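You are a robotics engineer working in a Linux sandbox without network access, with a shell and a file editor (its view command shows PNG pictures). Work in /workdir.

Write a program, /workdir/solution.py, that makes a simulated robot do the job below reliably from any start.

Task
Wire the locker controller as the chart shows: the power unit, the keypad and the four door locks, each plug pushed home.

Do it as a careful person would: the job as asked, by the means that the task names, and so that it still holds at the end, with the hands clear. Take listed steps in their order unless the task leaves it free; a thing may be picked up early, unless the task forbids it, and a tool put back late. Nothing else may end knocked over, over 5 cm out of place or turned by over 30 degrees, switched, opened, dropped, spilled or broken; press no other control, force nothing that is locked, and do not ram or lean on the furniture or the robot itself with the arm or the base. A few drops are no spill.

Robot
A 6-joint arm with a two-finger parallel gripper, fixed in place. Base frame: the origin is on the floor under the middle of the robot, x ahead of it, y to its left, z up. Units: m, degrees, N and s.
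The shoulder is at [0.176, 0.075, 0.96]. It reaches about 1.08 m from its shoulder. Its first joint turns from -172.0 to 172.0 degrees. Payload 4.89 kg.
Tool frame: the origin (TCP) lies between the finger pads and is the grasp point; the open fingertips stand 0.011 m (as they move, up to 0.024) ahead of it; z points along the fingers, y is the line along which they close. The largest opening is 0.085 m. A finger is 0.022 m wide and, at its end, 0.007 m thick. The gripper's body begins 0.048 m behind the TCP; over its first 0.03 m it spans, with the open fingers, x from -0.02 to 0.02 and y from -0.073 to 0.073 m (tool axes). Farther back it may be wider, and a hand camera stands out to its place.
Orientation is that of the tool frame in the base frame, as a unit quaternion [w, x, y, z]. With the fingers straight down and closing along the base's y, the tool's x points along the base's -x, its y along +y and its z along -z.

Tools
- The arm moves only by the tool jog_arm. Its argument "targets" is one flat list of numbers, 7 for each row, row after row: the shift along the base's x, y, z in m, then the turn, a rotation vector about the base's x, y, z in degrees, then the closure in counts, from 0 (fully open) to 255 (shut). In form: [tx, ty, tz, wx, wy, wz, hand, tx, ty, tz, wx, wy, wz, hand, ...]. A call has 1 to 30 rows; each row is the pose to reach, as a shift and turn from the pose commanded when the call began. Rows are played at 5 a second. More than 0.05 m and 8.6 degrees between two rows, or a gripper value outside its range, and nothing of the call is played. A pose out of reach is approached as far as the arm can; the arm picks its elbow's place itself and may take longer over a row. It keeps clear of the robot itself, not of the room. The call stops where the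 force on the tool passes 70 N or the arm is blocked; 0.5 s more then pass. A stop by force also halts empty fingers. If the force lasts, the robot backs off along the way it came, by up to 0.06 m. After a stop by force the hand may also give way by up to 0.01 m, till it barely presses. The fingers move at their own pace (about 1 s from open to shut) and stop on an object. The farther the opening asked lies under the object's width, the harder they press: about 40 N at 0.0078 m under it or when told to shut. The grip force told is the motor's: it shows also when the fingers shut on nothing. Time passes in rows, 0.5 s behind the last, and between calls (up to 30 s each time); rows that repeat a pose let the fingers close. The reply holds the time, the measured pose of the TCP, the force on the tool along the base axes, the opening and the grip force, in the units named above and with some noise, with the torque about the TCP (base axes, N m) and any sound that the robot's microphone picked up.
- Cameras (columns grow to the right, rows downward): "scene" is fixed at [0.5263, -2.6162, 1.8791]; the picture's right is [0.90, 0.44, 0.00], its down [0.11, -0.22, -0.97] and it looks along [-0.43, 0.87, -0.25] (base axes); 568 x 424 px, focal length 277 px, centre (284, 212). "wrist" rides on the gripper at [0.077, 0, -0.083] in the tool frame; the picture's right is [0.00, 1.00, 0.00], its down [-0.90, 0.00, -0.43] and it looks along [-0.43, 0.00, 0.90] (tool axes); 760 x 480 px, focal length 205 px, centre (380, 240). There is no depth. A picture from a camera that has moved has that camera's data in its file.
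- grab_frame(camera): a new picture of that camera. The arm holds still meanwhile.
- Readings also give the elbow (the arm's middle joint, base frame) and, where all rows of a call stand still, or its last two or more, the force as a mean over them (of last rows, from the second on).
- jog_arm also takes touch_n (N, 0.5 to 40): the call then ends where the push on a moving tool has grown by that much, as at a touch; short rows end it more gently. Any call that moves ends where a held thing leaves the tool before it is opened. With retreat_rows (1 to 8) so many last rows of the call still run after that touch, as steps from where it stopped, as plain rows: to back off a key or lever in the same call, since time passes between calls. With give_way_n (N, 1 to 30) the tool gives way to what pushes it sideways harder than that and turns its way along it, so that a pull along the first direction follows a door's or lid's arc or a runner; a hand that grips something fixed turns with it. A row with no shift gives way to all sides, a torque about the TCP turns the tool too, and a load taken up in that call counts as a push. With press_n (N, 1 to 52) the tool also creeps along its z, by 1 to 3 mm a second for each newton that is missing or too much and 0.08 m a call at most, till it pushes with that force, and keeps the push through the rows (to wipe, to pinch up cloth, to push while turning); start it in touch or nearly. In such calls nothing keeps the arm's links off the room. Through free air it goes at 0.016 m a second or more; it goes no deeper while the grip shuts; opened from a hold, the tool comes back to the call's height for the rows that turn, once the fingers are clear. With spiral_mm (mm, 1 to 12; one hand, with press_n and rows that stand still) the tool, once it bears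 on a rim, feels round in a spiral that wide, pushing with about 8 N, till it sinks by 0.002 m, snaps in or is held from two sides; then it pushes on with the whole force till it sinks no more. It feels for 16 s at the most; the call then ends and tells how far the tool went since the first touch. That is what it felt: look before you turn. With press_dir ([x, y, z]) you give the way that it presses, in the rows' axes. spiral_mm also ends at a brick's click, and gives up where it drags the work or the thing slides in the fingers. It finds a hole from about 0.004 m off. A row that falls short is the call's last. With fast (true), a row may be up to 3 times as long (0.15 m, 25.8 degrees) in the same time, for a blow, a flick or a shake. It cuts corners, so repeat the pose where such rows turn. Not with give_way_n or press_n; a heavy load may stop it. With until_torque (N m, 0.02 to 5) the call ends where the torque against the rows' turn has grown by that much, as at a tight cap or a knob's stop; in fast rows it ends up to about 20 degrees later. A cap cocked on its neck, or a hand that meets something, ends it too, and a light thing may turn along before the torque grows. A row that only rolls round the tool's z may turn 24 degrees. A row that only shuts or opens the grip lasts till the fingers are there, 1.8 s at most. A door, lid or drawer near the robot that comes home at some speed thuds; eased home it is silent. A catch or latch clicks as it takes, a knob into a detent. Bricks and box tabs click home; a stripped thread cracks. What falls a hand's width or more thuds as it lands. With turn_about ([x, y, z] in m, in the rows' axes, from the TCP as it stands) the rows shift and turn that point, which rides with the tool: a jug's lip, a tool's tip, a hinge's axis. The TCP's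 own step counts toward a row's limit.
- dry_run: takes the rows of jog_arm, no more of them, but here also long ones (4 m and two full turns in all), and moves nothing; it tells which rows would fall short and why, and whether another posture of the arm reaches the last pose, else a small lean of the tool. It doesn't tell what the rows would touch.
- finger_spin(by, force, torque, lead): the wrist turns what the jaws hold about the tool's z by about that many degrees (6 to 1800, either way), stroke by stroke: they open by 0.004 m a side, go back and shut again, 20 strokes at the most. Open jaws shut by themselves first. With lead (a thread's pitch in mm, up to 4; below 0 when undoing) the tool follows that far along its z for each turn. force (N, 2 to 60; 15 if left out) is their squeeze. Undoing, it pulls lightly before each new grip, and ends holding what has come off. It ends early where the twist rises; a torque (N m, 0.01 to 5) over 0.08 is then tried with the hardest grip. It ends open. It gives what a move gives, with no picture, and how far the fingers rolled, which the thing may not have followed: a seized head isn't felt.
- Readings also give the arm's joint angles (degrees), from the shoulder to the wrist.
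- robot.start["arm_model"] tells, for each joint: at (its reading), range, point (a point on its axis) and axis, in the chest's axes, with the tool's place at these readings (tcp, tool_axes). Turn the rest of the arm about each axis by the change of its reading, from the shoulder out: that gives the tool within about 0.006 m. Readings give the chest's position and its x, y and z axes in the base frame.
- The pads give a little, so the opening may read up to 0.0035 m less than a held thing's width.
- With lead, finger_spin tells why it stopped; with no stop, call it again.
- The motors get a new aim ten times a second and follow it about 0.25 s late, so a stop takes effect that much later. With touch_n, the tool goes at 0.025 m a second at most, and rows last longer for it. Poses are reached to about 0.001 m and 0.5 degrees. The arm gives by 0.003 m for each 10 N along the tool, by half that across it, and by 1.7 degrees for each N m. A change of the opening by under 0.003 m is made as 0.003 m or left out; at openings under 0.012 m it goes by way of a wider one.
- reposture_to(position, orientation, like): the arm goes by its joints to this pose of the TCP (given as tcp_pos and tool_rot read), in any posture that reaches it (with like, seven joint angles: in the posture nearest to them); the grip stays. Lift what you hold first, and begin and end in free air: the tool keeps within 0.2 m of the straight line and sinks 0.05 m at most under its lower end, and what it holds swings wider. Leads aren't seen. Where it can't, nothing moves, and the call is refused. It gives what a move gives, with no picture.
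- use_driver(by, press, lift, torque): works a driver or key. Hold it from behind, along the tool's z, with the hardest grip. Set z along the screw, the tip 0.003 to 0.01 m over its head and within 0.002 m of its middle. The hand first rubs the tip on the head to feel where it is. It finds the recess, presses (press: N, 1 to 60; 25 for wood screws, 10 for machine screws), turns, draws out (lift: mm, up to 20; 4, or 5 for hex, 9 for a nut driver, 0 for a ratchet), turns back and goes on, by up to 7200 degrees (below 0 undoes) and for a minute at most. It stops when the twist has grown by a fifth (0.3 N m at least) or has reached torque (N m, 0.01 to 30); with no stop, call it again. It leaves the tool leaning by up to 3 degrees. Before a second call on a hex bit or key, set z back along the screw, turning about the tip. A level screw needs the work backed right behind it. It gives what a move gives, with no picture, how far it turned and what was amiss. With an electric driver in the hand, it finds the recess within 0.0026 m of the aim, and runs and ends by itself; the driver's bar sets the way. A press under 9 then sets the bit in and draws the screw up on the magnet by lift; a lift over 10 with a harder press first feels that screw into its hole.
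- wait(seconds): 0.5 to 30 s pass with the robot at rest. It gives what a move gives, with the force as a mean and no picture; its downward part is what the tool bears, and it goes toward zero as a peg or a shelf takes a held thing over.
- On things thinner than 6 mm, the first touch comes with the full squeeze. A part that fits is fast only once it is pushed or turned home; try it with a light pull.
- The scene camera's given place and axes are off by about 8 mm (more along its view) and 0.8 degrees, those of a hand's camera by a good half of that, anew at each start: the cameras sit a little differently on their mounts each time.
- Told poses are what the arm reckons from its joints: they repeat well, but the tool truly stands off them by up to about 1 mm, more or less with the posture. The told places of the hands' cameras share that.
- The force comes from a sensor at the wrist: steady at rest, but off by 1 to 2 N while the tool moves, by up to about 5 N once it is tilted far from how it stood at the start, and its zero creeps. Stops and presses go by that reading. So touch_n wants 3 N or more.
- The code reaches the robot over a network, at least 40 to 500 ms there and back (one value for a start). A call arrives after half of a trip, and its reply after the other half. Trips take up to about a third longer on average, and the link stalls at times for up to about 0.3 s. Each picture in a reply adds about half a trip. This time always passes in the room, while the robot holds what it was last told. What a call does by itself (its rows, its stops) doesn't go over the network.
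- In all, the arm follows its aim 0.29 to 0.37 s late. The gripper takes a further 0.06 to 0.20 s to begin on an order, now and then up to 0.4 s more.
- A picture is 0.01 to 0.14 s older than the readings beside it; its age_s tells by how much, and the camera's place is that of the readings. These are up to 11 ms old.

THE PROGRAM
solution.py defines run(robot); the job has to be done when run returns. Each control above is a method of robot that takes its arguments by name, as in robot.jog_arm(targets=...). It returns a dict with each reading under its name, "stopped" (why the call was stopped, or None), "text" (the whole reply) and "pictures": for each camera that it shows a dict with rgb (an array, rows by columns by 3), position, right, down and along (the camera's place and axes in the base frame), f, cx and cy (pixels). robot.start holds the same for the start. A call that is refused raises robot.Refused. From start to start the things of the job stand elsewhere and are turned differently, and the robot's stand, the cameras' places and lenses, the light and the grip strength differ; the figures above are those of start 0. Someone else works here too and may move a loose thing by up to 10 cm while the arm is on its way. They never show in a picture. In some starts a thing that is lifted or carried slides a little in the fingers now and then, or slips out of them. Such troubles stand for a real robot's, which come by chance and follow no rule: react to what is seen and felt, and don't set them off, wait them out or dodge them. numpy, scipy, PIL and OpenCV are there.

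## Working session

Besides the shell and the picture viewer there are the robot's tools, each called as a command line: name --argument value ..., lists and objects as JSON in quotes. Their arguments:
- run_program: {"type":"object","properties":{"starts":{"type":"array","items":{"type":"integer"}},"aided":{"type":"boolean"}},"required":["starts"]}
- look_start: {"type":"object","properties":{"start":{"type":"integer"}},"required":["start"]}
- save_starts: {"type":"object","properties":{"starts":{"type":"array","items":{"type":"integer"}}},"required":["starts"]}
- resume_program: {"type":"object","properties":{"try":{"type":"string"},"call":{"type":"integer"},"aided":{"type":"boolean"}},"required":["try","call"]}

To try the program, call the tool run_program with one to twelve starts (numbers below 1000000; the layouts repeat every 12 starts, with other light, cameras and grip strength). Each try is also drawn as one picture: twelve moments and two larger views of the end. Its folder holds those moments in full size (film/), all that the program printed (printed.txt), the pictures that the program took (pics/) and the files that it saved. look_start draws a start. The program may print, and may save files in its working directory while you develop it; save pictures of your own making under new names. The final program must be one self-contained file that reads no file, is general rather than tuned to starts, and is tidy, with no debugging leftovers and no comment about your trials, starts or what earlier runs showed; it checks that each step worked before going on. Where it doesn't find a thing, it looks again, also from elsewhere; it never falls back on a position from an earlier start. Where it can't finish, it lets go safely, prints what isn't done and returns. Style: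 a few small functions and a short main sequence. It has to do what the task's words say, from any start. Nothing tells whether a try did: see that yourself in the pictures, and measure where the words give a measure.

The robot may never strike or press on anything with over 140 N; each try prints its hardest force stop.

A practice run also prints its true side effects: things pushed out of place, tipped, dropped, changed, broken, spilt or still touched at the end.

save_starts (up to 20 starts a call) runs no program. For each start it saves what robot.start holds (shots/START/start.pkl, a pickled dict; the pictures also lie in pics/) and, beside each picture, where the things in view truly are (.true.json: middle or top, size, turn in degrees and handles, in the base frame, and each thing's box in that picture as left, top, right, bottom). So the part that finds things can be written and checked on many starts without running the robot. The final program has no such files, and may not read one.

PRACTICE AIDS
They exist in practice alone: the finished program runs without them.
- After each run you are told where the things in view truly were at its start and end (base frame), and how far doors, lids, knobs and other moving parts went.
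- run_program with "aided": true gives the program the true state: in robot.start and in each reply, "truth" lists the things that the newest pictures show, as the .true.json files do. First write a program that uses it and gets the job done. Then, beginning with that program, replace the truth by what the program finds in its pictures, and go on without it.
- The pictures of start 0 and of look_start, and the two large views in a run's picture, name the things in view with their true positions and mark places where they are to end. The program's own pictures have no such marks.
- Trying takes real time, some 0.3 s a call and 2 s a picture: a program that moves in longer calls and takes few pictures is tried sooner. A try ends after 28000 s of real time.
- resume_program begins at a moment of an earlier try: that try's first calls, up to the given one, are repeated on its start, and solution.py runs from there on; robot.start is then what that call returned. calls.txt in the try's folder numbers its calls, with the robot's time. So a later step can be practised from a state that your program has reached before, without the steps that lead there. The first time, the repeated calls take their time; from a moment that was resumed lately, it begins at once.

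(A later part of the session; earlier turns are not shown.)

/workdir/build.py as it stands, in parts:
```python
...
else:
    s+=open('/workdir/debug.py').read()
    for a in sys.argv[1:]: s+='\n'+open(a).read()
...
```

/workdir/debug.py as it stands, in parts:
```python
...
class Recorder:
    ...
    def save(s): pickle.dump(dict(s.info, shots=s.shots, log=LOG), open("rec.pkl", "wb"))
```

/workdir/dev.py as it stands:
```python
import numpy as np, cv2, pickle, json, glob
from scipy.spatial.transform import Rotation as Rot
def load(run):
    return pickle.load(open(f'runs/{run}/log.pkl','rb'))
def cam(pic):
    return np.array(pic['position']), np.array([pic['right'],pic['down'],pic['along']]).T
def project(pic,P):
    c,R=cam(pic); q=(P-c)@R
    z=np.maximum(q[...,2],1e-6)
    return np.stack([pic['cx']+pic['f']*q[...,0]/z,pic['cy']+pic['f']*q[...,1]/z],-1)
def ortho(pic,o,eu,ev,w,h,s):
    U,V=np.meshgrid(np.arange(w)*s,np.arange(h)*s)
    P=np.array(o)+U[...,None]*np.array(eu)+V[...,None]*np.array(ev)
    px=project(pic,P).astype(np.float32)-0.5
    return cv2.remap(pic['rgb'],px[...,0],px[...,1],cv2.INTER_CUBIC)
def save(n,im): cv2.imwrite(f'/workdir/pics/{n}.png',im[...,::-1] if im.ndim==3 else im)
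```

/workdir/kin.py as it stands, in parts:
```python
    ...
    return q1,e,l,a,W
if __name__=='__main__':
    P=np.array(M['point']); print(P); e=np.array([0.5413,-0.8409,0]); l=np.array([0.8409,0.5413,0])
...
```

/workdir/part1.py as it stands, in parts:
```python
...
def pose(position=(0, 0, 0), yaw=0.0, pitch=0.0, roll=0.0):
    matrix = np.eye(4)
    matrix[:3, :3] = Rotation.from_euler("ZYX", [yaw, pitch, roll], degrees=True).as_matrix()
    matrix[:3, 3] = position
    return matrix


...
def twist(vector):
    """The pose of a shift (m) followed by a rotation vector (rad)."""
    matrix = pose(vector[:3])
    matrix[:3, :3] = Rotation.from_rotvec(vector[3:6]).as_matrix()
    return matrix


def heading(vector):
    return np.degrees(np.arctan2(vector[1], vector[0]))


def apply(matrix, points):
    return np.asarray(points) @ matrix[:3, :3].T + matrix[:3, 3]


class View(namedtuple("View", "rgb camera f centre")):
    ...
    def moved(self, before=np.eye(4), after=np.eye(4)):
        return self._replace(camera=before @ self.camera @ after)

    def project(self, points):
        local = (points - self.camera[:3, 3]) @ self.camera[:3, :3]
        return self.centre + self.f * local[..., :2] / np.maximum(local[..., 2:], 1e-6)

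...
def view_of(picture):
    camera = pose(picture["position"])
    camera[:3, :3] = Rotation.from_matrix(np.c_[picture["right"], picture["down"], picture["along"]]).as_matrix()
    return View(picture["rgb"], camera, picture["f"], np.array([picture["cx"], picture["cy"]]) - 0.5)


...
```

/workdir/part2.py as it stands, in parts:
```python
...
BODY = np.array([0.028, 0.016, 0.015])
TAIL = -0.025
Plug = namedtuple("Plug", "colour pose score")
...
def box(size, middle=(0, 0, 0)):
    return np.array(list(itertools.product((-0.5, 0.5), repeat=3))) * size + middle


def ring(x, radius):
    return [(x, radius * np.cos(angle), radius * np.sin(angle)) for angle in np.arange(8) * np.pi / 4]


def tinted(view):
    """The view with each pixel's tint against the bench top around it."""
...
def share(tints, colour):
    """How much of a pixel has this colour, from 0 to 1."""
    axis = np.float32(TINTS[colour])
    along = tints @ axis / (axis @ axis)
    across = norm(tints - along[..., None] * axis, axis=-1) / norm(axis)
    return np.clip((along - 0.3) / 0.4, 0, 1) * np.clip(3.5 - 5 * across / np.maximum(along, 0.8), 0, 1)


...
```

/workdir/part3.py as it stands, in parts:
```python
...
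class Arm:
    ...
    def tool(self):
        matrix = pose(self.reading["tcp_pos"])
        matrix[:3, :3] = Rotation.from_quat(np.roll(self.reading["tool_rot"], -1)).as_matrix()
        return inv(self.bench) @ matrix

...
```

run_program --starts '[1,4,10]' --aided true

```text
start 1: the program ran to its end; ended at 615 s after 324 calls; force stops 0; side effects: none; picture: runs/010_start1/film.png
truly, at the start (base frame, m): black lead middle [0.568, 0.297, 0.743]; black plug middle [0.422, 0.412, 0.747], turned 51.0 degrees; black plug middle [0.712, 0.18, 0.747], turned -129.0 degrees; white lead middle [0.89, -0.011, 0.743]; white plug middle [0.787, 0.143, 0.747], turned 33.0 degrees; white plug middle [0.991, -0.167, 0.747], turned -147.0 degrees; red lead middle [0.484, 0.278, 0.743]; red plug middle [0.361, 0.421, 0.747], turned 41.0 degrees; red plug middle [0.605, 0.135, 0.747], turned -139.0 degrees; yellow lead middle [0.491, 0.154, 0.743]; yellow plug middle [0.361, 0.289, 0.747], turned 44.0 degrees; yellow plug middle [0.62, 0.018, 0.747], turned -136.0 degrees; green lead middle [0.876, -0.078, 0.743]; green plug middle [0.979, -0.235, 0.747], turned -146.0 degrees; blue lead middle [0.903, -0.168, 0.743]; blue plug middle [0.799, -0.012, 0.747], turned 38.0 degrees
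truly, at the end (base frame, m): black lead middle [0.579, 0.288, 0.761]; black plug middle [0.52, 0.435, 0.772], turned -43.0 degrees; black plug middle [0.724, 0.23, 0.773], turned -46.0 degrees; white lead middle [0.89, -0.011, 0.743]; white plug middle [0.787, 0.143, 0.747], turned 33.0 degrees; white plug middle [0.991, -0.167, 0.747], turned -147.0 degrees; red lead middle [0.694, 0.151, 0.759]; red plug middle [0.667, 0.291, 0.772], turned -45.0 degrees; red plug middle [0.838, 0.118, 0.772], turned -47.0 degrees; yellow lead middle [0.637, 0.209, 0.761]; yellow plug middle [0.603, 0.355, 0.772], turned -45.0 degrees; yellow plug middle [0.783, 0.175, 0.772], turned -45.0 degrees; green lead middle [0.8, -0.015, 0.75]; green plug middle [0.737, 0.114, 0.747], turned 0.0 degrees; green plug middle [0.928, 0.029, 0.772], turned -44.0 degrees; blue lead middle [0.845, 0.001, 0.756]
 [0.2 1.3 0. ]
 * yellow lock 1 True 484.5
  scan ['yellow(-238,27,-95d s0.90)']
  hover yellow(-238,27,-93d s0.92) moved [0.1 0.0 0.0 y1.2 p0.0 r0.0] truth [1.7 -0.6 -1.1 y-1 t90]
  lean 10 posture [ 0.416 39.592]
  width 0.0159 [-1.2  0.9  0.3]
  standoff 0.0159 truth [1.0 0.2 -0.8 y-0 t90] off [-15.7 0.4 0.1 y0.2 p-0.1 r0.3] [  0.581 -45.386]
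   heard  snap call 278
   stopped: stopped in row 5: it sank and bears again, or is held from two sides; the commanded pose is now the measured one [-4.   1.6  4.3]
  pressed True [4.6 0.7 0.3 y0.2 p10.4 r0.7] [-3.7  0.8  3.7] the tool went since the first touch: [0.0127, 0.0129, 0.0004] | heard: snap | stopped in row 5: it sank and bears again, or is held from two sides; the commanded pose is now the measured one
  relaxed [4.6 0.7 0.3 y0.1 p10.4 r0.7] [ 0.  -0.4  0.5]
 * yellow B True 527.2
blue ['C', 'lock 4'] ['blue(-133,-126,83d s0.88)', 'blue(-180,-494,-97d s0.86)']
  hover blue(-180,-494,-96d s0.80) moved [0.4 0.2 0.0 y1.4 p0.0 r0.0] truth [0.4 -0.8 -1.1 y-1 t90]
  lean 42 posture [ 0.788 25.448]
  width 0.0159 [-0.3  0.6 -1.4]
  standoff 0.0159 truth [0.3 0.1 0.1 y-1 t90] off [-16.1 -0.1 0.3 y0.1 p-0.2 r0.1] [  0.708 -65.487]
   heard  snap call 299
   stopped: stopped in row 5: it sank and bears again, or is held from two sides; the commanded pose is now the measured one [-3.3  3.2  2. ]
  pressed True [3.0 0.2 -0.3 y0.6 p9.4 r0.6] [-3.8  4.2  1.4] the tool went since the first touch: [0.0103, 0.01, 0.002] | heard: snap | stopped in row 5: it sank and bears again, or is held from two sides; the commanded pose is now the measured one
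  relaxed [2.9 0.1 -0.3 y0.6 p9.4 r0.6] [-0.5  0.8 -0.3]
 * blue lock 4 True 572.8
  scan ['blue(-132,-122,53d s0.90)']
  hover blue(-132,-122,54d s0.90) moved [-0.2 -0.3 0.0 y0.5 p0.0 r0.0] truth [1.6 1.1 -1.1 y0 t90]
  lean 10 posture [   0.639 -113.393]
  width 0.0159 [-0.1  0.6  1.3]
  standoff 0.0159 truth [1.7 0.4 -0.5 y-0 t90] off [-15.6 -0.1 -0.2 y0.1 p-0.0 r0.2] [  0.605 -47.567]
   heard  snap call 319
   stopped: stopped in row 5: it sank and bears again, or is held from two sides; the commanded pose is now the measured one [-5.4  2.5  2.8]
  pressed True [4.9 0.3 0.3 y0.1 p10.3 r0.2] [-5.2  2.   2.1] the tool went since the first touch: [0.0129, 0.0131, 0.0004] | heard: snap | stopped in row 5: it sank and bears again, or is held from two sides; the commanded pose is now the measured one
  relaxed [4.9 0.3 0.3 y0.1 p10.2 r0.2] [ 1.6 -1.  -1.2]
 * blue C True 613.0

start 4: the program ran to its end; ended at 544 s after 262 calls; force stops 3, the hardest at 77 N; side effects: none; picture: runs/010_start4/film.png
truly, at the start (base frame, m): black lead middle [0.603, 0.325, 0.743]; black plug middle [0.467, 0.452, 0.747], turned 47.0 degrees; black plug middle [0.737, 0.197, 0.747], turned -133.0 degrees; white lead middle [0.917, -0.001, 0.743]; white plug middle [0.781, 0.126, 0.747], turned 46.0 degrees; white plug middle [1.051, -0.13, 0.747], turned -134.0 degrees; red lead middle [0.561, 0.221, 0.743]; red plug middle [0.399, 0.317, 0.747], turned 59.0 degrees; red plug middle [0.72, 0.123, 0.747], turned -121.0 degrees; yellow lead middle [0.406, 0.292, 0.743]; yellow plug middle [0.302, 0.448, 0.747], turned 35.0 degrees; yellow plug middle [0.519, 0.142, 0.747], turned -145.0 degrees; green lead middle [0.806, 0.059, 0.743]; green plug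 middle [0.663, 0.18, 0.747], turned 50.0 degrees; green plug middle [0.949, -0.062, 0.747], turned -128.0 degrees; blue lead middle [0.883, -0.155, 0.743]
truly, at the end (base frame, m): black lead middle [0.603, 0.325, 0.743]; black plug middle [0.467, 0.452, 0.747], turned 47.0 degrees; black plug middle [0.737, 0.197, 0.747], turned -133.0 degrees; white lead middle [0.917, -0.001, 0.743]; white plug middle [0.781, 0.126, 0.747], turned 46.0 degrees; white plug middle [1.051, -0.13, 0.747], turned -134.0 degrees; red lead middle [0.66, 0.182, 0.756]; red plug middle [0.631, 0.326, 0.772], turned -44.0 degrees; red plug middle [0.804, 0.154, 0.772], turned -46.0 degrees; yellow lead middle [0.601, 0.245, 0.759]; yellow plug middle [0.568, 0.39, 0.772], turned -45.0 degrees; yellow plug middle [0.748, 0.21, 0.772], turned -45.0 degrees; green lead middle [0.748, 0.094, 0.756]; green plug middle [0.72, 0.238, 0.772], turned -45.0 degrees; green plug middle [0.892, 0.066, 0.772], turned -46.0 degrees; blue lead middle [0.81, 0.036, 0.76]
3.8 0.7 0.0 y-0.1 p0.0 r0.0] truth [2.2 -1.2 -0.5 y-0 t90]
  lean 10 posture [ 0.336 32.395]
  width 0.016 [ 0.7 -1.1 -0.2]
  standoff 0.016 truth [2.0 -0.2 0.3 y-0 t90] off [-15.9 -0.2 -0.3 y0.2 p-0.1 r0.0] [  0.553 -42.15 ]
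   heard  snap call 215
   stopped: stopped in row 5: it sank and bears again, or is held from two sides; the commanded pose is now the measured one [-4.4  1.   2.8]
  pressed True [4.7 -0.1 0.1 y0.1 p10.1 r0.7] [-4.4  1.1  3.2] the tool went since the first touch: [0.0136, 0.0135, 0.0005] | heard: snap | stops so far: 3, the hardest at 77 N | stopped in row 5: it sank and bears again, or is held from two sides; the commanded pose is now the measured one
  relaxed [4.7 -0.1 0.1 y0.1 p10.1 r0.7] [-0.3 -0.   0.3]
 * yellow B True 442.3
blue ['C', 'lock 4'] ['blue(-200,-151,97d s0.88)', 'blue(-150,-518,-81d s0.86)']
  hover blue(-150,-518,-81d s0.84) moved [0.5 0.1 0.0 y0.2 p0.0 r0.0] truth [1.8 -0.5 -0.5 y-1 t90]
  lean 30 posture [ 0.787 13.181]
  width 0.016 [ 1.1 -1.8  0. ]
  standoff 0.016 truth [1.4 -0.6 -0.6 y0 t90] off [-16.2 -0.3 -0.3 y-0.0 p0.1 r-0.1] [  0.689 -61.224]
   heard  snap call 236
   stopped: stopped in row 5: it sank and bears again, or is held from two sides; the commanded pose is now the measured one [-3.5  2.   0.9]
  pressed True [3.4 -0.2 1.0 y0.3 p10.2 r0.9] [-4.2  2.9  2.3] the tool went since the first touch: [0.0119, 0.0111, 0.0021] | heard: snap | stops so far: 3, the hardest at 77 N | stopped in row 5: it sank and bears again, or is held from two sides; the commanded pose is now the measured one
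  relaxed [3.3 -0.3 1.0 y0.3 p10.2 r0.9] [-0.9  1.1  0.4]
 * blue lock 4 True 493.0
  scan ['blue(-200,-125,61d s0.88)']
  hover blue(-199,-125,59d s0.91) moved [0.6 -0.8 0.0 y-1.8 p0.0 r0.0] truth [0.6 0.5 -0.5 y0 t90]
  lean 10 posture [   0.563 -121.395]
  width 0.016 [0.1 0.8 0.2]
  standoff 0.016 truth [1.1 -0.3 0.2 y0 t90] off [-15.6 -0.3 -0.1 y-0.2 p0.2 r-0.3] [  0.575 -44.12 ]
   heard  snap call 257
   stopped: stopped in row 5: it sank and bears again, or is held from two sides; the commanded pose is now the measured one [-5.1  1.4  1.8]
  pressed True [4.4 0.1 0.3 y-0.0 p10.5 r0.6] [-5.2  1.6  2.2] the tool went since the first touch: [0.0126, 0.0128, 0.0008] | heard: snap | stops so far: 3, the hardest at 77 N | stopped in row 5: it sank and bears again, or is held from two sides; the commanded pose is now the measured one
  relaxed [4.4 0.1 0.3 y-0.0 p10.5 r0.6] [-0.4  0.2  0. ]
 * blue C True 541.1

start 10: the program ran to its end; ended at 827 s after 388 calls; force stops 0; side effects: none; picture: runs/010_start10/film.png
truly, at the start (base frame, m): black lead middle [0.549, 0.37, 0.743]; black plug middle [0.42, 0.503, 0.747], turned 44.0 degrees; black plug middle [0.677, 0.235, 0.747], turned -136.0 degrees; red lead middle [0.492, 0.305, 0.743]; red plug middle [0.359, 0.438, 0.747], turned 45.0 degrees; yellow lead middle [0.401, 0.214, 0.743]; yellow plug middle [0.271, 0.35, 0.747], turned 43.0 degrees; yellow plug middle [0.528, 0.077, 0.747], turned -137.0 degrees; green plug middle [0.736, -0.008, 0.747], turned 57.0 degrees
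truly, at the end (base frame, m): black lead middle [0.503, 0.303, 0.746]; black plug middle [0.491, 0.409, 0.747], turned -160.0 degrees; black plug middle [0.522, 0.401, 0.749], turned 156.0 degrees; white lead middle [0.86, 0.001, 0.749]; white plug middle [0.831, 0.124, 0.772], turned -45.0 degrees; white plug middle [1.007, -0.058, 0.748], turned -97.0 degrees; red lead middle [0.661, 0.183, 0.755]; red plug middle [0.631, 0.327, 0.772], turned -45.0 degrees; red plug middle [0.804, 0.154, 0.772], turned -46.0 degrees; yellow lead middle [0.602, 0.244, 0.758]; yellow plug middle [0.568, 0.39, 0.772], turned -44.0 degrees; yellow plug middle [0.748, 0.21, 0.772], turned -45.0 degrees; green lead middle [0.838, 0.017, 0.749]; green plug middle [0.693, 0.032, 0.75], turned 88.0 degrees; green plug middle [0.868, 0.031, 0.755], turned -20.0 degrees; blue lead middle [0.811, 0.035, 0.758]
0.2]
 * yellow lock 1 True 690.5
  scan ['yellow(-262,79,-92d s0.88)']
  hover yellow(-261,79,-90d s0.92) moved [-0.4 0.6 0.0 y2.1 p0.0 r0.0] truth [1.4 0.2 -0.4 y0 t90]
  lean 10 posture [ 0.332 41.85 ]
  width 0.016 [-0.8 -0.8  0.1]
  standoff 0.016 truth [2.1 -0.1 -0.4 y-0 t90] off [-16.1 -0.4 -0.4 y0.1 p0.2 r-0.2] [  0.553 -42.107]
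   heard  snap call 343
   stopped: stopped in row 5: it sank and bears again, or is held from two sides; the commanded pose is now the measured one [-2.   0.3  2.5]
  pressed True [4.7 -0.1 0.3 y0.0 p10.6 r-0.3] [-1.2  0.2  2.6] the tool went since the first touch: [0.0129, 0.0131, 0.0005] | heard: snap | stopped in row 5: it sank and bears again, or is held from two sides; the commanded pose is now the measured one
  relaxed [4.7 -0.1 0.3 y0.0 p10.6 r-0.3] [-1.2  0.2  2.6]
 * yellow B True 736.9
blue ['C', 'lock 4'] ['blue(-134,-46,80d s0.88)', 'blue(-195,-411,-99d s0.87)']
  hover blue(-195,-410,-99d s0.88) moved [-0.4 0.1 0.0 y-0.4 p0.0 r0.0] truth [2.4 0.3 -0.4 y-1 t90]
  lean 10 posture [ 0.746 32.348]
  width 0.016 [-0.6 -0.   0.2]
  standoff 0.016 truth [2.2 0.3 0.4 y-1 t89] off [-16.0 -0.0 -0.2 y-0.2 p0.1 r-0.4] [  0.742 -56.559]
   heard  snap call 363
   stopped: stopped in row 5: it sank and bears again, or is held from two sides; the commanded pose is now the measured one [-4.5  0.5  2.1]
  pressed True [5.1 -0.4 -0.4 y0.1 p10.5 r0.7] [-3.6  0.2  1.6] the tool went since the first touch: [0.0129, 0.0125, 0.0] | heard: snap | stopped in row 5: it sank and bears again, or is held from two sides; the commanded pose is now the measured one
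  relaxed [5.1 -0.4 -0.4 y0.1 p10.5 r0.7] [-3.6  0.2  1.6]
 * blue lock 4 True 782.0
  scan ['blue(-132,-42,61d s0.89)']
  hover blue(-132,-42,61d s0.91) moved [-0.3 -0.4 0.0 y-0.2 p0.0 r0.0] truth [2.4 -0.2 -0.4 y-0 t90]
  lean 10 posture [   0.55  -114.709]
  width 0.016 [-0.8  1.1 -0.3]
  standoff 0.016 truth [2.1 0.2 0.8 y-0 t90] off [-16.1 -0.2 0.4 y0.2 p0.4 r0.4] [  0.577 -44.772]
   heard  snap call 383
   stopped: stopped in row 5: it sank and bears again, or is held from two sides; the commanded pose is now the measured one [-5.3  1.2  2.2]
  pressed True [4.6 -0.2 -0.4 y0.1 p10.6 r0.0] [-5.2  1.2  2.3] the tool went since the first touch: [0.0126, 0.0128, 0.0001] | heard: snap | stopped in row 5: it sank and bears again, or is held from two sides; the commanded pose is now the measured one
  relaxed [4.5 -0.2 -0.4 y-0.0 p10.5 r-0.0] [ 1.7 -0.6 -0.5]
 * blue C True 824.6
```

```bash
cd /workdir && for s in 1 4 10; do echo == $s; grep -v "stopped: stopped in row 5: it sank\|relaxed\|heard  snap" runs/010_start$s/printed.txt | cut -c1-230 | awk '/^red /{r=1} /^green /{r=0} /^yellow /{r=1} !r' ; done
```

```text
== 1
chart ['B', 'D', 'A', 'C']
chart ['B', 'D', 'A', 'C']
support [3 3 6 5 5 3 3 5 5 5 3 3] mount [ 2.4 -0.1 -4.3  1.9 -4.6  4.1]
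sockets [[-0.0, 390.5, 31.5], [-0.2, 275.2, 31.8], [0.1, 185.3, 31.7], [-0.1, 100.1, 31.9], [0.0, 60.1, 31.9], [-0.0, 20.0, 32.0], [0.1, -20.0, 31.9], [0.2, -60.0, 31.9], [0.1, -100.1, 32.1], [0.2, -185.0, 32.1], [-0.2, -274.9, 32
black ['power unit', 'POWER'] ['black(-100,443,96d s0.87)', 'black(-58,74,-85d s0.87)']
  hover black(-99,442,97d s0.91) moved [-1.3 -0.3 0.0 y0.5 p0.0 r0.0] truth [2.5 1.6 -1.1 y-1 t90]
  lean 10 posture [   0.442 -111.917]
  width 0.0159 [-0.6 -0.2  1. ]
  standoff 0.0159 truth [1.4 0.0 -1.1 y1 t90] off [-13.0 -0.1 0.5 y0.4 p0.3 r0.2] [  0.465 -15.439]
  pressed True [4.1 -0.1 1.5 y0.0 p10.6 r-0.5] [-1.5  0.5  2.2] the tool went since the first touch: [0.0117, 0.0118, 0.0015] | heard: snap | stopped in row 5: it sank and bears again, or is held from two sides; the commanded pose
 * black power unit True 85.2
  scan ['black(-58,76,-75d s0.87)']
  hover black(-57,79,-82d s0.73) moved [-2.5 1.5 0.0 y-7.7 p0.0 r0.0] truth [2.9 -2.1 -1.1 y10 t90]
  lean 10 posture [ 0.537 44.62 ]
  width 0.0159 [-1.1 -0.1  0.5]
  standoff 0.0159 truth [1.3 0.1 -1.2 y0 t90] off [-13.2 -0.3 -0.5 y-0.2 p-0.1 r0.3] [  0.541 -39.752]
  pressed True [3.7 0.3 1.9 y-0.3 p10.1 r-0.6] [-2.5 -0.1  2.1] the tool went since the first touch: [0.0114, 0.0123, 0.0032] | heard: snap | stopped in row 5: it sank and bears again, or is held from two sides; the commanded pose
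 * black POWER True 126.6
white ['KEYS', 'keypad'] ['white(-31,-5,77d s0.88)', 'white(-106,-370,-99d s0.87)']
  hover white(-32,-4,78d s0.92) moved [0.5 0.7 0.0 y1.0 p0.0 r0.0] truth [0.5 0.5 -1.1 y-0 t90]
  lean 0 posture [   0.632 -122.453]
   stopped: stopped in row 3: the force on the tool changed by as much as was asked; the commanded pose now lies on the row's line, as far along as the tool got [-1.5 -0.5  0.9]
  width 0 [-1.5 -0.5  0.9]
  scan ['white(-31,-4,77d s0.87)', 'white(-106,-370,-99d s0.87)']
  hover white(-32,-4,78d s0.92) moved [0.1 0.6 0.0 y1.1 p0.0 r0.0] truth [0.6 0.6 -1.1 y-0 t90]
  lean 0 posture [   0.632 -122.388]
   stopped: stopped in row 3: the force on the tool changed by as much as was asked; the commanded pose now lies on the row's line, as far along as the tool got [-0.4 -0.5  1.7]
  width 0 [-0.4 -0.5  1.7]
  scan ['white(-31,-5,77d s0.88)', 'white(-106,-370,-100d s0.87)']
  hover white(-32,-4,78d s0.92) moved [0.8 1.1 0.0 y1.5 p0.0 r0.0] truth [0.2 0.5 -1.1 y-0 t90]
  lean 0 posture [   0.631 -122.698]
   stopped: stopped in row 2: the force on the tool changed by as much as was asked; the commanded pose now lies on the row's line, as far along as the tool got [-1.3 -0.2  1.9]
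  width 0 [-1.3 -0.2  1.9]
  scan ['white(-106,-370,-100d s0.88)', 'white(-31,-4,77d s0.87)']
  hover white(-32,-4,78d s0.92) moved [0.4 0.6 0.0 y1.7 p0.0 r0.0] truth [0.4 0.7 -1.1 y-0 t90]
  lean 0 posture [   0.632 -122.638]
   stopped: stopped in row 3: the force on the tool changed by as much as was asked; the commanded pose now lies on the row's line, as far along as the tool got [-0.5  0.4  1.1]
  width 0 [-0.5  0.4  1.1]
 * white KEYS False 196.9
green ['A', 'lock 3'] ['green(-90,-43,79d s0.89)', 'green(-163,-406,-101d s0.89)']
  hover green(-163,-405,-101d s0.90) moved [-0.9 -0.2 0.0 y-0.4 p0.0 r0.0] truth [2.3 -0.3 -1.1 y0 t90]
  lean 16 posture [ 0.786 35.915]
  width 0.0159 [-0.6  0.2  0.1]
  standoff 0.0159 truth [1.5 0.3 -1.4 y-0 t90] off [-15.9 0.2 -0.3 y0.1 p0.2 r0.0] [  0.697 -56.726]
  pressed True [4.2 0.2 1.4 y0.2 p10.3 r0.6] [-3.5  2.7  1.8] the tool went since the first touch: [0.0136, 0.0134, 0.0017] | heard: snap | stopped in row 5: it sank and bears again, or is held from two sides; the commanded pose i
 * green lock 3 True 331.5
  scan ['green(-87,-43,67d s0.78)']
  hover green(-86,-41,67d s0.82) moved [2.1 -0.1 0.0 y0.1 p0.0 r0.0] truth [4.6 0.3 -1.1 y-1 t90]
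  lean 10 posture [   0.624 -119.789]
  width 0.0163 [ 6.5 -1.7  7.8]
   stopped: stopped in row 3: the force on the tool changed by as much as was asked; the commanded pose now lies on the row's line, as far along as the tool got [ 0.7 -5.1 -3.1]
   stopped: stopped in row 1: the force on the tool changed by as much as was asked; the commanded pose now lies on the row's line, as far along as the tool got [ 5.9 -8.1 -4.4]
   stopped: stopped in row 2: the force on the tool changed by as much as was asked; the commanded pose now lies on the row's line, as far along as the tool got [ 1.9 -2.   0.8]
  scan ['green(-94,-13,50d s0.89)']
  hover green(-94,-12,48d s0.92) moved [0.6 -0.1 0.0 y-1.5 p0.0 r0.0] truth [2.4 1.4 -1.1 y-0 t90]
  lean 10 posture [   0.582 -100.484]
  width 0.0166 [0.1 0.5 3.4]
   stopped: stopped in row 4: the force on the tool changed by as much as was asked; the commanded pose now lies on the row's line, as far along as the tool got [ 0.3 -4.  -1.4]
   stopped: stopped in row 1: the force on the tool changed by as much as was asked; the commanded pose now lies on the row's line, as far along as the tool got [ 4.5 -7.1 -3.1]
   stopped: stopped in row 3: the force on the tool changed by as much as was asked; the commanded pose now lies on the row's line, as far along as the tool got [ 0.8 -1.9  2. ]
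  scan ['green(-90,7,37d s0.62)']
  hover green(-90,7,37d s0.75) moved [-0.2 -0.1 0.0 y0.3 p0.0 r0.0] truth [1.5 1.0 -1.1 y-0 t90]
  lean 10 posture [  0.563 -88.196]
   stopped: stopped in row 2: the force on the tool changed by as much as was asked; the commanded pose now lies on the row's line, as far along as the tool got [-0.6 -0.   2.5]
  width 0 [-0.6 -0.   2.5]
  scan ['green(-89,7,35d s0.63)']
  hover green(-90,7,37d s0.71) moved [-0.3 0.0 0.0 y1.5 p0.0 r0.0] truth [1.7 0.6 -1.1 y-1 t90]
  lean 10 posture [  0.563 -87.576]
   stopped: stopped in row 2: the force on the tool changed by as much as was asked; the commanded pose now lies on the row's line, as far along as the tool got [0.3 0.8 3.2]
  width 0 [0.3 0.8 3.2]
 * green A False 432.3
== 4
chart ['B', 'D', 'A', 'C']
chart ['B', 'D', 'A', 'C']
support [3 3 6 5 5 3 3 5 5 5 3 3] mount [-3.  -1.3 -2.8  0.2  5.9 -6. ]
sockets [[-0.5, 390.5, 31.8], [-0.4, 275.2, 31.8], [0.4, 185.4, 31.4], [-0.1, 100.1, 31.9], [0.1, 60.0, 31.9], [0.2, 20.1, 31.9], [0.2, -20.0, 32.1], [0.3, -60.1, 32.0], [0.2, -100.1, 32.1], [0.3, -185.2, 32.2], [0.2, -275.0, 32.2
black ['power unit', 'POWER'] ['black(-42,391,92d s0.84)', 'black(-28,19,-92d s0.71)']
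  hover black(-25,29,-90d s0.61) moved [-9.6 2.8 0.0 y2.4 p0.0 r0.0] truth [12.3 -4.6 -0.5 y2 t90]
  hover black(-24,35,-87d s0.62) moved [-5.7 0.5 0.0 y3.1 p0.0 r0.0] truth [17.7 -5.9 -0.5 y-1 t90]
  lean 0 posture [ 0.59  48.793]
   stopped: stopped in row 1: the force on the tool changed by as much as was asked; the commanded pose now lies on the row's line, as far along as the tool got [-0.7  1.   2. ]
  width 0 [-0.7  1.   2. ]
  scan ['black(-41,391,91d s0.81)', 'black(-28,19,-93d s0.70)']
  hover black(-25,29,-89d s0.61) moved [-10.4 2.9 0.0 y3.9 p0.0 r0.0] truth [12.7 -5.1 -0.5 y1 t90]
  hover black(-24,34,-86d s0.62) moved [-4.6 0.3 0.0 y3.4 p0.0 r0.0] truth [16.9 -6.4 -0.5 y-2 t90]
  lean 0 posture [ 0.59  47.643]
   stopped: stopped in row 3: the force on the tool passed its limit at 77 N (the readings are from after the stop); the commanded pose is now the measured one [ 0.3  0.1 -0.3]
   stopped: stopped in row 1: the force on the tool changed by as much as was asked; the commanded pose now lies on the row's line, as far along as the tool got [-0.1 -0.1  0.2]
  width 0 [-0.1 -0.1  0.2]
  scan ['black(-41,390,91d s0.84)', 'black(-28,19,-93d s0.71)']
  hover black(-25,30,-89d s0.61) moved [-10.5 3.0 0.0 y3.7 p0.0 r0.0] truth [13.1 -5.0 -0.5 y1 t90]
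  hover black(-25,35,-86d s0.63) moved [-5.8 0.2 0.0 y2.8 p0.0 r0.0] truth [18.6 -6.1 -0.5 y-2 t90]
  lean 0 posture [ 0.589 48.198]
   stopped: stopped in row 3: the force on the tool passed its limit at 71 N (the readings are from after the stop); the commanded pose is now the measured one [ 0.2 -0.2  0.1]
   stopped: stopped in row 1: the force on the tool changed by as much as was asked; the commanded pose now lies on the row's line, as far along as the tool got [-0.3  0.6  0.6]
  width 0 [-0.3  0.6  0.6]
  scan ['black(-41,391,92d s0.83)', 'black(-28,19,-89d s0.75)']
  hover black(-26,27,-95d s0.62) moved [-8.3 2.6 0.0 y-6.1 p0.0 r0.0] truth [11.1 -2.7 -0.5 y7 t90]
  hover black(-24,33,-83d s0.63) moved [-5.7 1.0 0.0 y11.8 p0.0 r0.0] truth [15.7 -6.9 -0.5 y-5 t90]
  hover black(-25,34,-87d s0.64) moved [-1.6 -0.5 0.0 y-3.3 p0.0 r0.0] truth [17.6 -5.5 -0.5 y-1 t90]
  lean 0 posture [ 0.589 48.302]
   stopped: stopped in row 3: the force on the tool passed its limit at 74 N (the readings are from after the stop); the commanded pose is now the measured one [-0.1  0.3  1. ]
   stopped: stopped in row 1: the force on the tool changed by as much as was asked; the commanded pose now lies on the row's line, as far along as the tool got [-0.4  0.3  0.6]
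  width 0 [-0.4  0.3  0.6]
 * black POWER False 137.2
white ['KEYS', 'keypad'] ['white(-48,-64,90d s0.83)']
green ['A', 'lock 3'] ['green(-93,57,94d s0.89)', 'green(-62,-313,-83d s0.88)']
  hover green(-62,-312,-83d s0.91) moved [-0.4 0.1 0.0 y-0.0 p0.0 r0.0] truth [2.8 -0.8 -0.5 y-0 t90]
  lean 10 posture [ 0.741 26.261]
  width 0.016 [ 0.4 -0.9 -0.2]
  standoff 0.016 truth [2.4 -0.2 -0.9 y-0 t90] off [-15.3 -0.7 -0.1 y0.2 p-0.2 r0.1] [  0.679 -53.398]
  pressed True [4.9 0.2 1.2 y0.2 p10.4 r0.9] [-5.8  1.3  3.2] the tool went since the first touch: [0.0137, 0.0139, 0.001] | heard: snap | stops so far: 3, the hardest at 77 N | stopped in row 5: it sank and bears again, or is hel
 * green lock 3 True 297.2
  scan ['green(-90,65,58d s0.88)']
  hover green(-90,65,58d s0.93) moved [-0.1 0.1 0.0 y0.6 p0.0 r0.0] truth [0.9 0.2 -0.5 y-0 t90]
  lean 10 posture [   0.516 -102.354]
  width 0.016 [-0.3  0.1 -0.6]
  standoff 0.016 truth [0.5 -0.5 -0.0 y1 t90] off [-15.9 -0.3 0.1 y0.5 p0.2 r0.1] [  0.535 -39.669]
  pressed True [4.5 -0.4 -0.1 y0.1 p10.4 r0.3] [-4.4  1.8  3.2] the tool went since the first touch: [0.0125, 0.0128, 0.0003] | heard: snap | stops so far: 3, the hardest at 77 N | stopped in row 5: it sank and bears again, or is 
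 * green A True 339.5
== 10
chart ['B', 'D', 'A', 'C']
chart ['B', 'D', 'A', 'C']
support [3 3 6 5 5 3 3 5 5 5 3 3] mount [-3.5 -5.6 -8.4 -2.4 -0.6  5.1]
sockets [[-0.1, 390.2, 31.6], [0.0, 275.0, 31.7], [0.3, 185.3, 31.7], [-0.1, 100.0, 32.1], [-0.0, 60.0, 32.1], [-0.0, 20.0, 32.1], [-0.0, -20.0, 31.9], [-0.0, -60.0, 32.1], [-0.1, -100.0, 32.1], [0.1, -184.9, 32.1], [-0.1, -274.8,
black ['power unit', 'POWER'] ['black(-37,459,89d s0.88)', 'black(-45,88,-92d s0.86)']
  hover black(-37,455,90d s0.73) moved [-4.0 -0.8 0.0 y1.6 p0.0 r0.0] truth [4.9 0.3 -0.4 y-1 t90]
  lean 0 posture [  0.506 -94.005]
  width 0.016 [ 1.   0.6 -0.4]
  standoff 0.016 truth [4.8 0.6 -0.3 y0 t90] off [-13.3 -0.7 0.5 y-0.0 p-0.1 r-0.1] [ 0.509 -9.415]
  pressed False [-3.5 -0.4 2.2 y0.5 p9.8 r0.5] [-4.7 -1.   2.7] the tool went since the first touch: [0.0083, 0.0085, 0.0018] | stopped in row 5: it sank and bears again, or is held from two sides; the commanded pose is now the me
   stopped: stopped in row 1: the force on the tool changed by as much as was asked; the commanded pose now lies on the row's line, as far along as the tool got [-2.8  0.4  2.8]
   stopped: stopped in row 1: the force on the tool changed by as much as was asked; the commanded pose now lies on the row's line, as far along as the tool got [-0.8 -0.4  1.6]
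  scan ['black(-44,88,-75d s0.86)']
  hover black(-43,91,-85d s0.74) moved [-2.2 2.2 0.0 y-9.5 p0.0 r0.0] truth [3.7 -1.3 -0.4 y9 t90]
  lean 0 posture [ 0.527 52.687]
  width 0.016 [ 0.2 -1.3 -0.1]
   stopped: stopped in row 1: the force on the tool changed by as much as was asked; the commanded pose now lies on the row's line, as far along as the tool got [-0.6  0.5  1.3]
  standoff 0.016 truth [3.9 -0.1 0.8 y-0 t90] off [-18.1 0.0 13.3 y0.3 p-0.1 r0.0] [  0.459 -10.423]
  pressed False [57.6 -2.3 31.2 y0.6 p8.3 r-3.0] [ 0.6 -0.4 -1.1] the tool went since the first touch: [0.0523, 0.0506, 0.0178]
   stopped: stopped in row 1: the force on the tool changed by as much as was asked; the commanded pose now lies on the row's line, as far along as the tool got [-0.1  0.6  1.6]
  scan ['black(-21,336,29d s0.66)']
  hover black(-22,334,23d s0.66) moved [-2.5 -1.3 0.0 y-6.3 p0.0 r0.0] truth [2.1 0.0 -0.4 y3 t90]
  lean 10 posture [  0.365 -47.392]
  width 0.016 [-0.4  1.8 -0.4]
   stopped: stopped in row 1: the force on the tool changed by as much as was asked; the commanded pose now lies on the row's line, as far along as the tool got [ 0.5  0.2 -1.1]
  standoff 0.016 truth [1.5 0.3 0.8 y0 t91] off [-18.6 -0.3 12.4 y-0.2 p-0.3 r0.1] [ 0.339 -9.677]
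  pressed False [58.1 -1.4 29.9 y0.5 p8.2 r-2.3] [-0.8  0.8 -0.2] the tool went since the first touch: [0.0509, 0.05, 0.0192]
   stopped: stopped in row 1: the force on the tool changed by as much as was asked; the commanded pose now lies on the row's line, as far along as the tool got [-2.3  0.3  1.9]
  scan ['black(-22,340,28d s0.64)']
  hover black(-22,338,22d s0.63) moved [-1.3 -1.5 0.0 y-6.7 p0.0 r0.0] truth [1.3 -0.7 -0.4 y1 t90]
  lean 10 posture [  0.366 -44.493]
  width 0.016 [-0.2  1.2 -0.3]
   stopped: stopped in row 2: the force on the tool changed by as much as was asked; the commanded pose now lies on the row's line, as far along as the tool got [-1.3  1.2  2.3]
  standoff 0.016 truth [0.9 0.2 0.1 y0 t90] off [-17.9 -0.3 10.0 y0.0 p-0.5 r0.0] [  0.342 -10.046]
  pressed False [-9.4 0.0 8.5 y0.0 p0.3 r0.6] [-7.4  1.8 -1.4] the tool went since the first touch: [0.0006, -0.0003, 0.0003]
   stopped: stopped in row 2: the force on the tool changed by as much as was asked; the commanded pose now lies on the row's line, as far along as the tool got [0.1 0.8 1.7]
 * black power unit False 268.3
white ['KEYS', 'keypad'] ['white(-84,-13,84d s0.88)', 'white(-113,-385,-93d s0.86)']
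  hover white(-84,-13,86d s0.92) moved [0.3 0.6 0.0 y1.4 p0.0 r0.0] truth [-0.5 -0.9 -0.4 y-0 t90]
  lean 10 posture [   0.589 -133.506]
  width 0.016 [0.3 1.4 0.4]
  standoff 0.016 truth [0.3 0.4 0.4 y0 t90] off [-12.2 0.4 -0.2 y0.0 p0.0 r0.1] [  0.625 -48.872]
  pressed True [4.9 0.2 0.3 y0.1 p10.1 r0.3] [-3.5 -0.1  2.6] the tool went since the first touch: [0.0095, 0.0096, 0.0007] | heard: snap | stopped in row 5: it sank and bears again, or is held from two sides; the commanded pose i
 * white KEYS True 309.4
  scan ['white(-113,-386,-93d s0.86)']
  hover white(-114,-393,-95d s0.71) moved [7.1 -0.7 0.0 y-2.2 p0.0 r0.0] truth [-6.3 0.0 -0.4 y0 t90]
  lean 34 posture [ 0.715 34.309]
  width 0.016 [ 0.8 -1.6  0.2]
  standoff 0.016 truth [-7.5 0.2 -0.9 y-1 t90] off [-12.0 -0.2 0.1 y-0.1 p-0.2 r0.3] [  0.778 -65.572]
  pressed False [3.5 -0.3 2.8 y0.0 p9.7 r-0.7] [-6.4  2.4  1.7] the tool went since the first touch: [0.0033, 0.004, 0.0037] | stopped in row 5: it sank and bears again, or is held from two sides; the commanded pose is now the mea
   stopped: stopped in row 4: the force on the tool changed by as much as was asked; the commanded pose now lies on the row's line, as far along as the tool got [-1.1  2.1  2.5]
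  scan ['white(-90,-391,-32d s0.88)']
  hover white(-86,-394,-32d s0.85) moved [5.4 -0.4 0.0 y0.9 p0.0 r0.0] truth [-6.6 0.6 3.6 y-1 t91]
  lean 34 posture [  0.704 -31.652]
  width 0.016 [ 0.4 -0.1  0.7]
  standoff 0.016 truth [-6.1 0.5 3.5 y0 t91] off [-11.9 -0.5 0.6 y-0.1 p0.0 r0.1] [  0.778 -65.526]
  pressed False [3.4 -0.1 -1.6 y0.1 p9.2 r0.4] [-2.3  1.6  1.9] the tool went since the first touch: [0.0049, 0.0063, 0.0007] | stopped in row 5: it sank and bears again, or is held from two sides; the commanded pose is now the me
   stopped: stopped in row 1: the force on the tool changed by as much as was asked; the commanded pose now lies on the row's line, as far along as the tool got [-4.2  3.2  0.1]
   stopped: stopped in row 1: the force on the tool changed by as much as was asked; the commanded pose now lies on the row's line, as far along as the tool got [-4.8  0.4 -0.6]
  scan []
  scan []
 * white keypad False 423.6
green ['A', 'lock 3'] ['green(-171,-130,106d s0.90)', 'green(-96,-491,-78d s0.88)']
  hover green(-96,-491,-78d s0.89) moved [0.1 0.1 0.0 y0.2 p0.0 r0.0] truth [1.1 0.2 -0.4 y-0 t90]
  lean 32 posture [ 0.787 13.043]
  width 0.016 [ 0.8 -1.   0.3]
  standoff 0.016 truth [0.9 -0.2 -0.2 y0 t91] off [-16.2 -0.3 0.3 y-0.1 p-0.2 r-0.1] [  0.613 -58.073]
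  pressed False [3.4 0.2 0.4 y0.1 p9.2 r0.2] [-4.3  0.4  0.8] the tool went since the first touch: [0.0117, 0.0116, 0.0019] | stopped in row 5: it sank and bears again, or is held from two sides; the commanded pose is now the meas
   stopped: stopped in row 1: the force on the tool changed by as much as was asked; the commanded pose now lies on the row's line, as far along as the tool got [-9.8  1.3  2.8]
   stopped: stopped in row 1: the force on the tool changed by as much as was asked; the commanded pose now lies on the row's line, as far along as the tool got [-7.9  2.9  2.4]
  scan ['green(-199,-95,144d s0.91)', 'green(-52,-185,8d s0.77)']
  hover green(-50,-185,9d s0.78) moved [2.3 0.0 0.0 y1.3 p0.0 r0.0] truth [-3.9 0.3 7.6 y19 t85]
  lean 10 posture [  0.667 -63.955]
  width 0.0153 [0.1 1.  0.3]
  scan ['green(-198,-95,145d s0.89)', 'green(-53,-187,7d s0.77)']
  hover green(-50,-187,8d s0.79) moved [2.5 0.0 0.0 y1.1 p0.0 r0.0] truth [-4.3 0.8 7.6 y20 t85]
  lean 10 posture [  0.668 -63.088]
  width 0.015 [-0.6  0.8  1. ]
  scan ['green(-197,-94,145d s0.90)', 'green(-53,-190,6d s0.77)']
  hover green(-51,-190,6d s0.79) moved [2.6 -0.0 0.0 y0.6 p0.0 r0.0] truth [-4.1 0.7 7.6 y22 t85]
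  lean 10 posture [  0.669 -61.406]
  width 0.015 [-0.6  1.5 -0.6]
 * green lock 3 False 638.6
```

```bash
cd /workdir && cat > rec.py <<'EOF'
import pickle,sys,numpy as np,cv2
exec(open('/workdir/part1.py').read()+open('/workdir/part2.py').read()+open('/workdir/part3.py').read()+open('/workdir/debug.py').read())
from dev import save
def rec(run):
    R=pickle.load(open(f'/workdir/runs/{run}/rec.pkl','rb'))
    for s in R['shots']:
        s['pic']=dict(s['pic'],rgb=cv2.imdecode(s['pic']['rgb'],1))
        if 'bench' in R:
            Bi=inv(R['bench']); s['view']=view_of(s['pic']).moved(Bi,twist(R['mount']))
            m=pose(s['reading']['tcp_pos']); m[:3,:3]=Rotation.from_quat(np.roll(s['reading']['tool_rot'],-1)).as_matrix(); s['tool']=Bi@m
            s['plugs']=[]
            for t in s['truth']:
                if t['name'].endswith(' plug'):
                    c=t['name'].split()[0]
                    s['plugs'].append(Plug(c,pose(apply(Bi,t['centre']),t['yaw']+90-heading(R['bench'][:,0]))@pose((-{"black":-1,"white":-1.5}.get(c,0.5)/1000,0,0)),t.get('tilt',90)))
    return R
def sheet(ims,cols,name):
    ims=list(ims)+[ims[0]*0]*(-len(ims)%cols)
    save(name,np.vstack([np.hstack(ims[k:k+cols]) for k in range(0,len(ims),cols)]))
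def upright(s,crop=(130,630,0,330),k=1.0):
    im=cv2.resize(np.ascontiguousarray(s['pic']['rgb'][crop[2]:crop[3],crop[0]:crop[1]][::-1,::-1]),None,fx=k,fy=k,interpolation=cv2.INTER_CUBIC)
    cv2.putText(im,f"{s['call']} {s['where']}",(4,16),0,0.55,(255,0,255),2); return im
if __name__=='__main__':
    if len(sys.argv)==2:
        R=rec(sys.argv[1]); print(' '.join(f"{s['call']}{s['where'][:2]}" for s in R['shots']))
    else:
        ims=[]
        for a in sys.argv[1:]:
            if '_' in a: R=rec(a); S={s['call']:s for s in R['shots']}
            else: ims.append(upright(S[int(a)] if int(a)>0 else R['shots'][int(a)]))
        sheet(ims,3,'v')
EOF
for s in 1 4 10; do python3 rec.py 010_start$s; done
```

```text
2fi 4fi 6st 8st 11me 13me 15me 17me 19me 21me 23me 25me 27me 29me 31me 33me 36sc 38sc 41pi 47pi 53in 58sc 60sc 63pi 69pi 75in 80sc 82sc 85pi 91sc 93sc 96pi 102sc 104sc 107pi 113sc 115sc 118pi 124sc 126sc 129pi 133pi 137in 142sc 144sc 147pi 153pi 157in 163sc 165sc 168pi 172pi 176in 182sc 184sc 187pi 193pi 201sc 203sc 206pi 211pi 219sc 221sc 224pi 230sc 232sc 235pi 241sc 243sc 246pi 252pi 257in 263sc 265sc 268pi 272pi 277in 283sc 285sc 288pi 294pi 298in 304sc 306sc 309pi 313pi 318in 324sc
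2fi 4fi 6st 8st 11me 13me 15me 17me 19me 21me 23me 25me 27me 29me 31me 33me 36sc 38sc 41pi 43pi 49sc 51sc 54pi 56pi 62sc 64sc 67pi 69pi 75sc 77sc 80pi 82pi 84pi 90sc 92sc 94sc 96sc 99pi 104pi 108in 113sc 115sc 118pi 124pi 128in 134sc 136sc 139pi 145pi 151in 157sc 159sc 162pi 166pi 172in 178sc 180sc 183pi 187pi 193in 199sc 201sc 204pi 210pi 214in 220sc 222sc 225pi 231pi 235in 241sc 243sc 246pi 251pi 256in 262sc
2fi 4fi 6st 8st 11me 13me 15me 17me 19me 21me 23me 25me 27me 29me 31me 33me 36sc 38sc 41pi 47pi 53in 61sc 63sc 66pi 72pi 76in 83sc 85sc 88pi 94pi 98in 105sc 107sc 110pi 116pi 120in 128sc 130sc 133pi 137pi 141in 147sc 149sc 152pi 158pi 163in 171sc 173sc 176pi 180pi 186in 193sc 195sc 197sc 199sc 201sc 203sc 206pi 212pi 217in 222sc 224sc 227pi 232pi 238in 244sc 246sc 249pi 253pi 257in 265sc 267sc 270pi 277sc 279sc 282pi 291sc 293sc 296pi 305sc 307sc 310pi 316pi 322in 327sc 329sc 332pi 338pi 342in 347sc 349sc 352pi 358pi 362in 367sc 369sc 372pi 376pi 382in 388sc
```

```bash
cd /workdir && python3 rec.py 010_start1 63 187 235 324 010_start4 38 41 94 010_start10 152 163 193 270 388
```

```text
(no output)
```

View /workdir/pics/v.png

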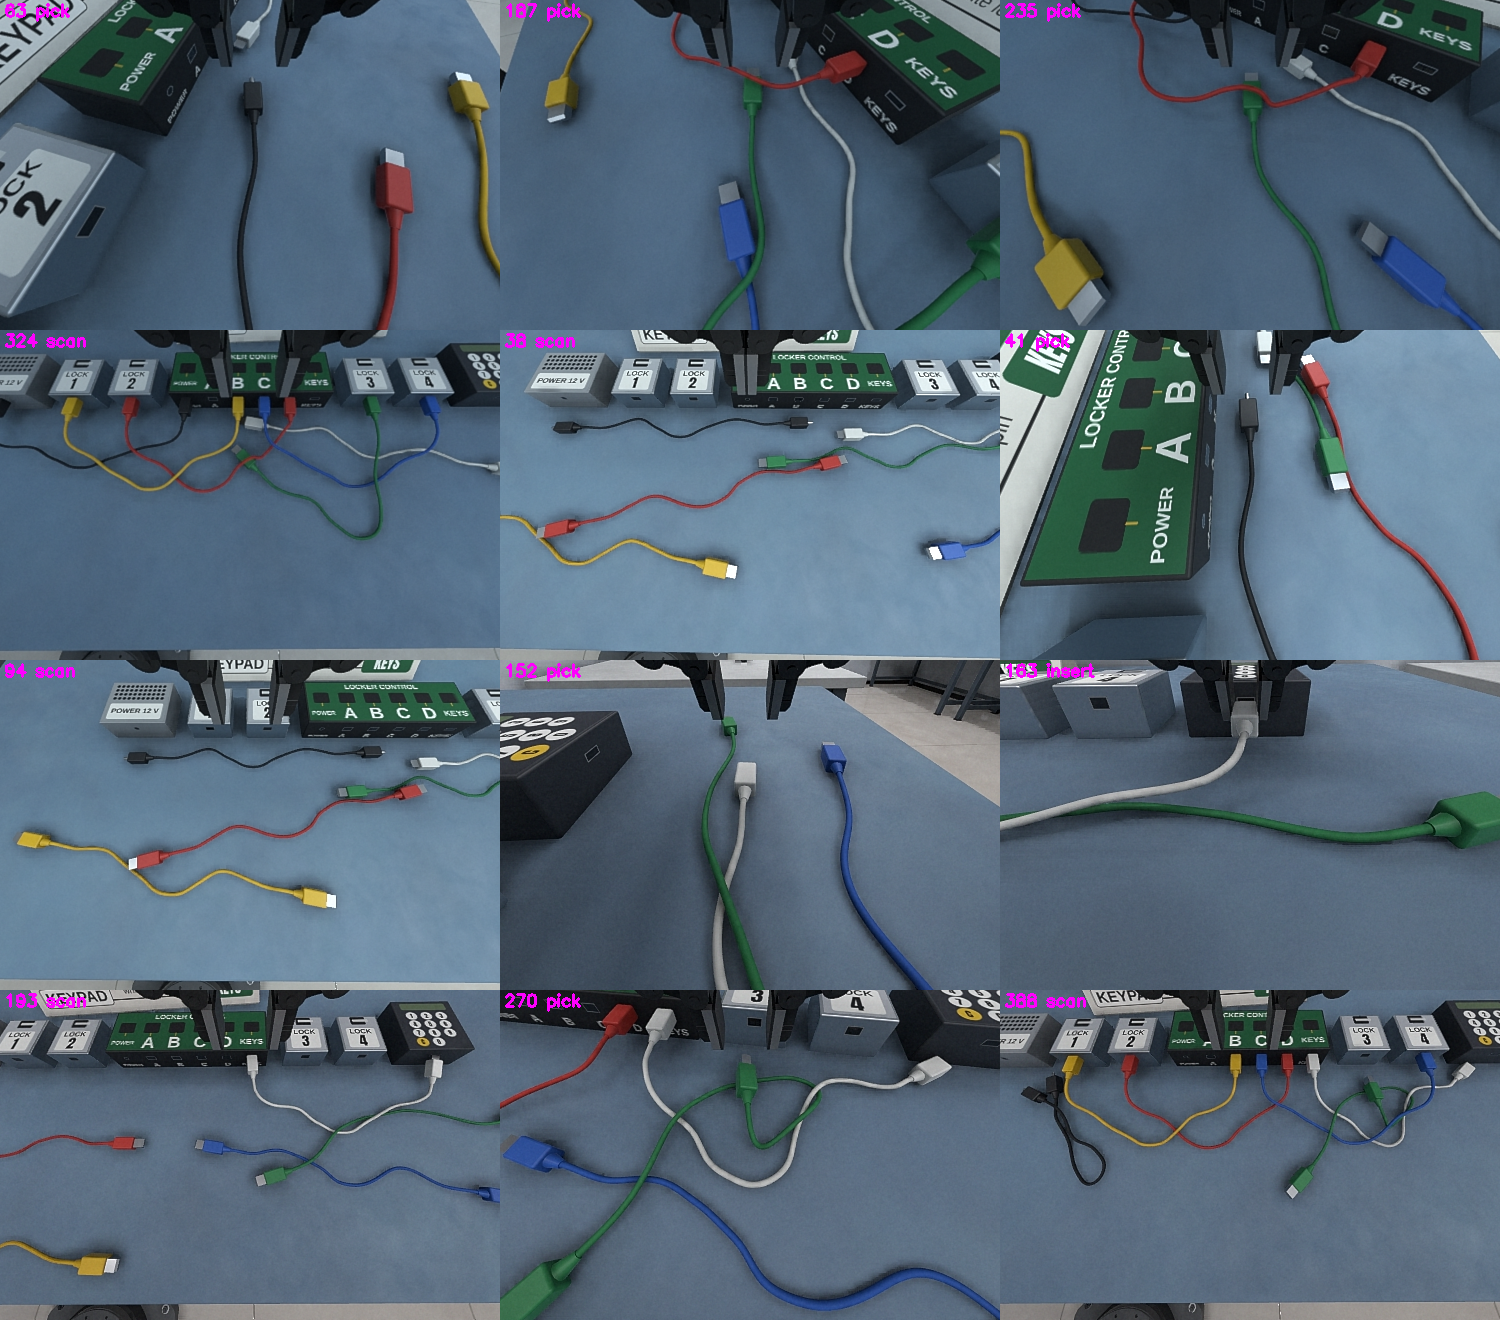

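```bash
cd /workdir && cat > t6.py <<'EOF'
from rec import *
def draw(im,v,P,col,o,k):
    for pts in (box(BODY),np.array(ring(-BODY[0]/2,0.0045)+ring(TAIL,0.0027))):
        h=cv2.convexHull(((v.project(apply(P,pts))-o+0.5)*k).astype(np.int32)); cv2.polylines(im,[h],True,col,1)
ims=[]
for run,call,c in (('010_start1',63,'black'),('010_start4',41,'black'),('010_start10',41,'black'),('010_start10',152,'white'),('010_start1',129,'red'),('010_start4',94,'white')):
    R=rec(run); s=[s for s in R['shots'] if s['call']==call][0]; v=s['view']; tv=tinted(v)
    P=min([p for p in s['plugs'] if p.colour==c],key=lambda p:norm(p.pose[:3,3]-s['tool'][:3,3])).pose
    o=np.maximum(v.project(P[:3,3]).astype(int)-30,0); k=4
    a=cv2.resize(v.rgb[o[1]:o[1]+60,o[0]:o[0]+60],None,fx=k,fy=k,interpolation=cv2.INTER_CUBIC)
    b=cv2.resize((share(tv.rgb,c)[o[1]:o[1]+60,o[0]:o[0]+60,None]*np.ones(3)*255).astype(np.uint8),None,fx=k,fy=k,interpolation=0)
    d=cv2.resize(np.clip(128+tv.rgb[o[1]:o[1]+60,o[0]:o[0]+60]*200,0,255).astype(np.uint8),None,fx=k,fy=k,interpolation=0)
    a0=a.copy(); draw(a,v,P,(255,0,255),o,k); draw(b,v,P,(255,0,255),o,k); ims.append(np.vstack([a0,a,b,d]))
sheet(ims,6,'v')
EOF
python3 t6.py
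```

```text
(no output)
```

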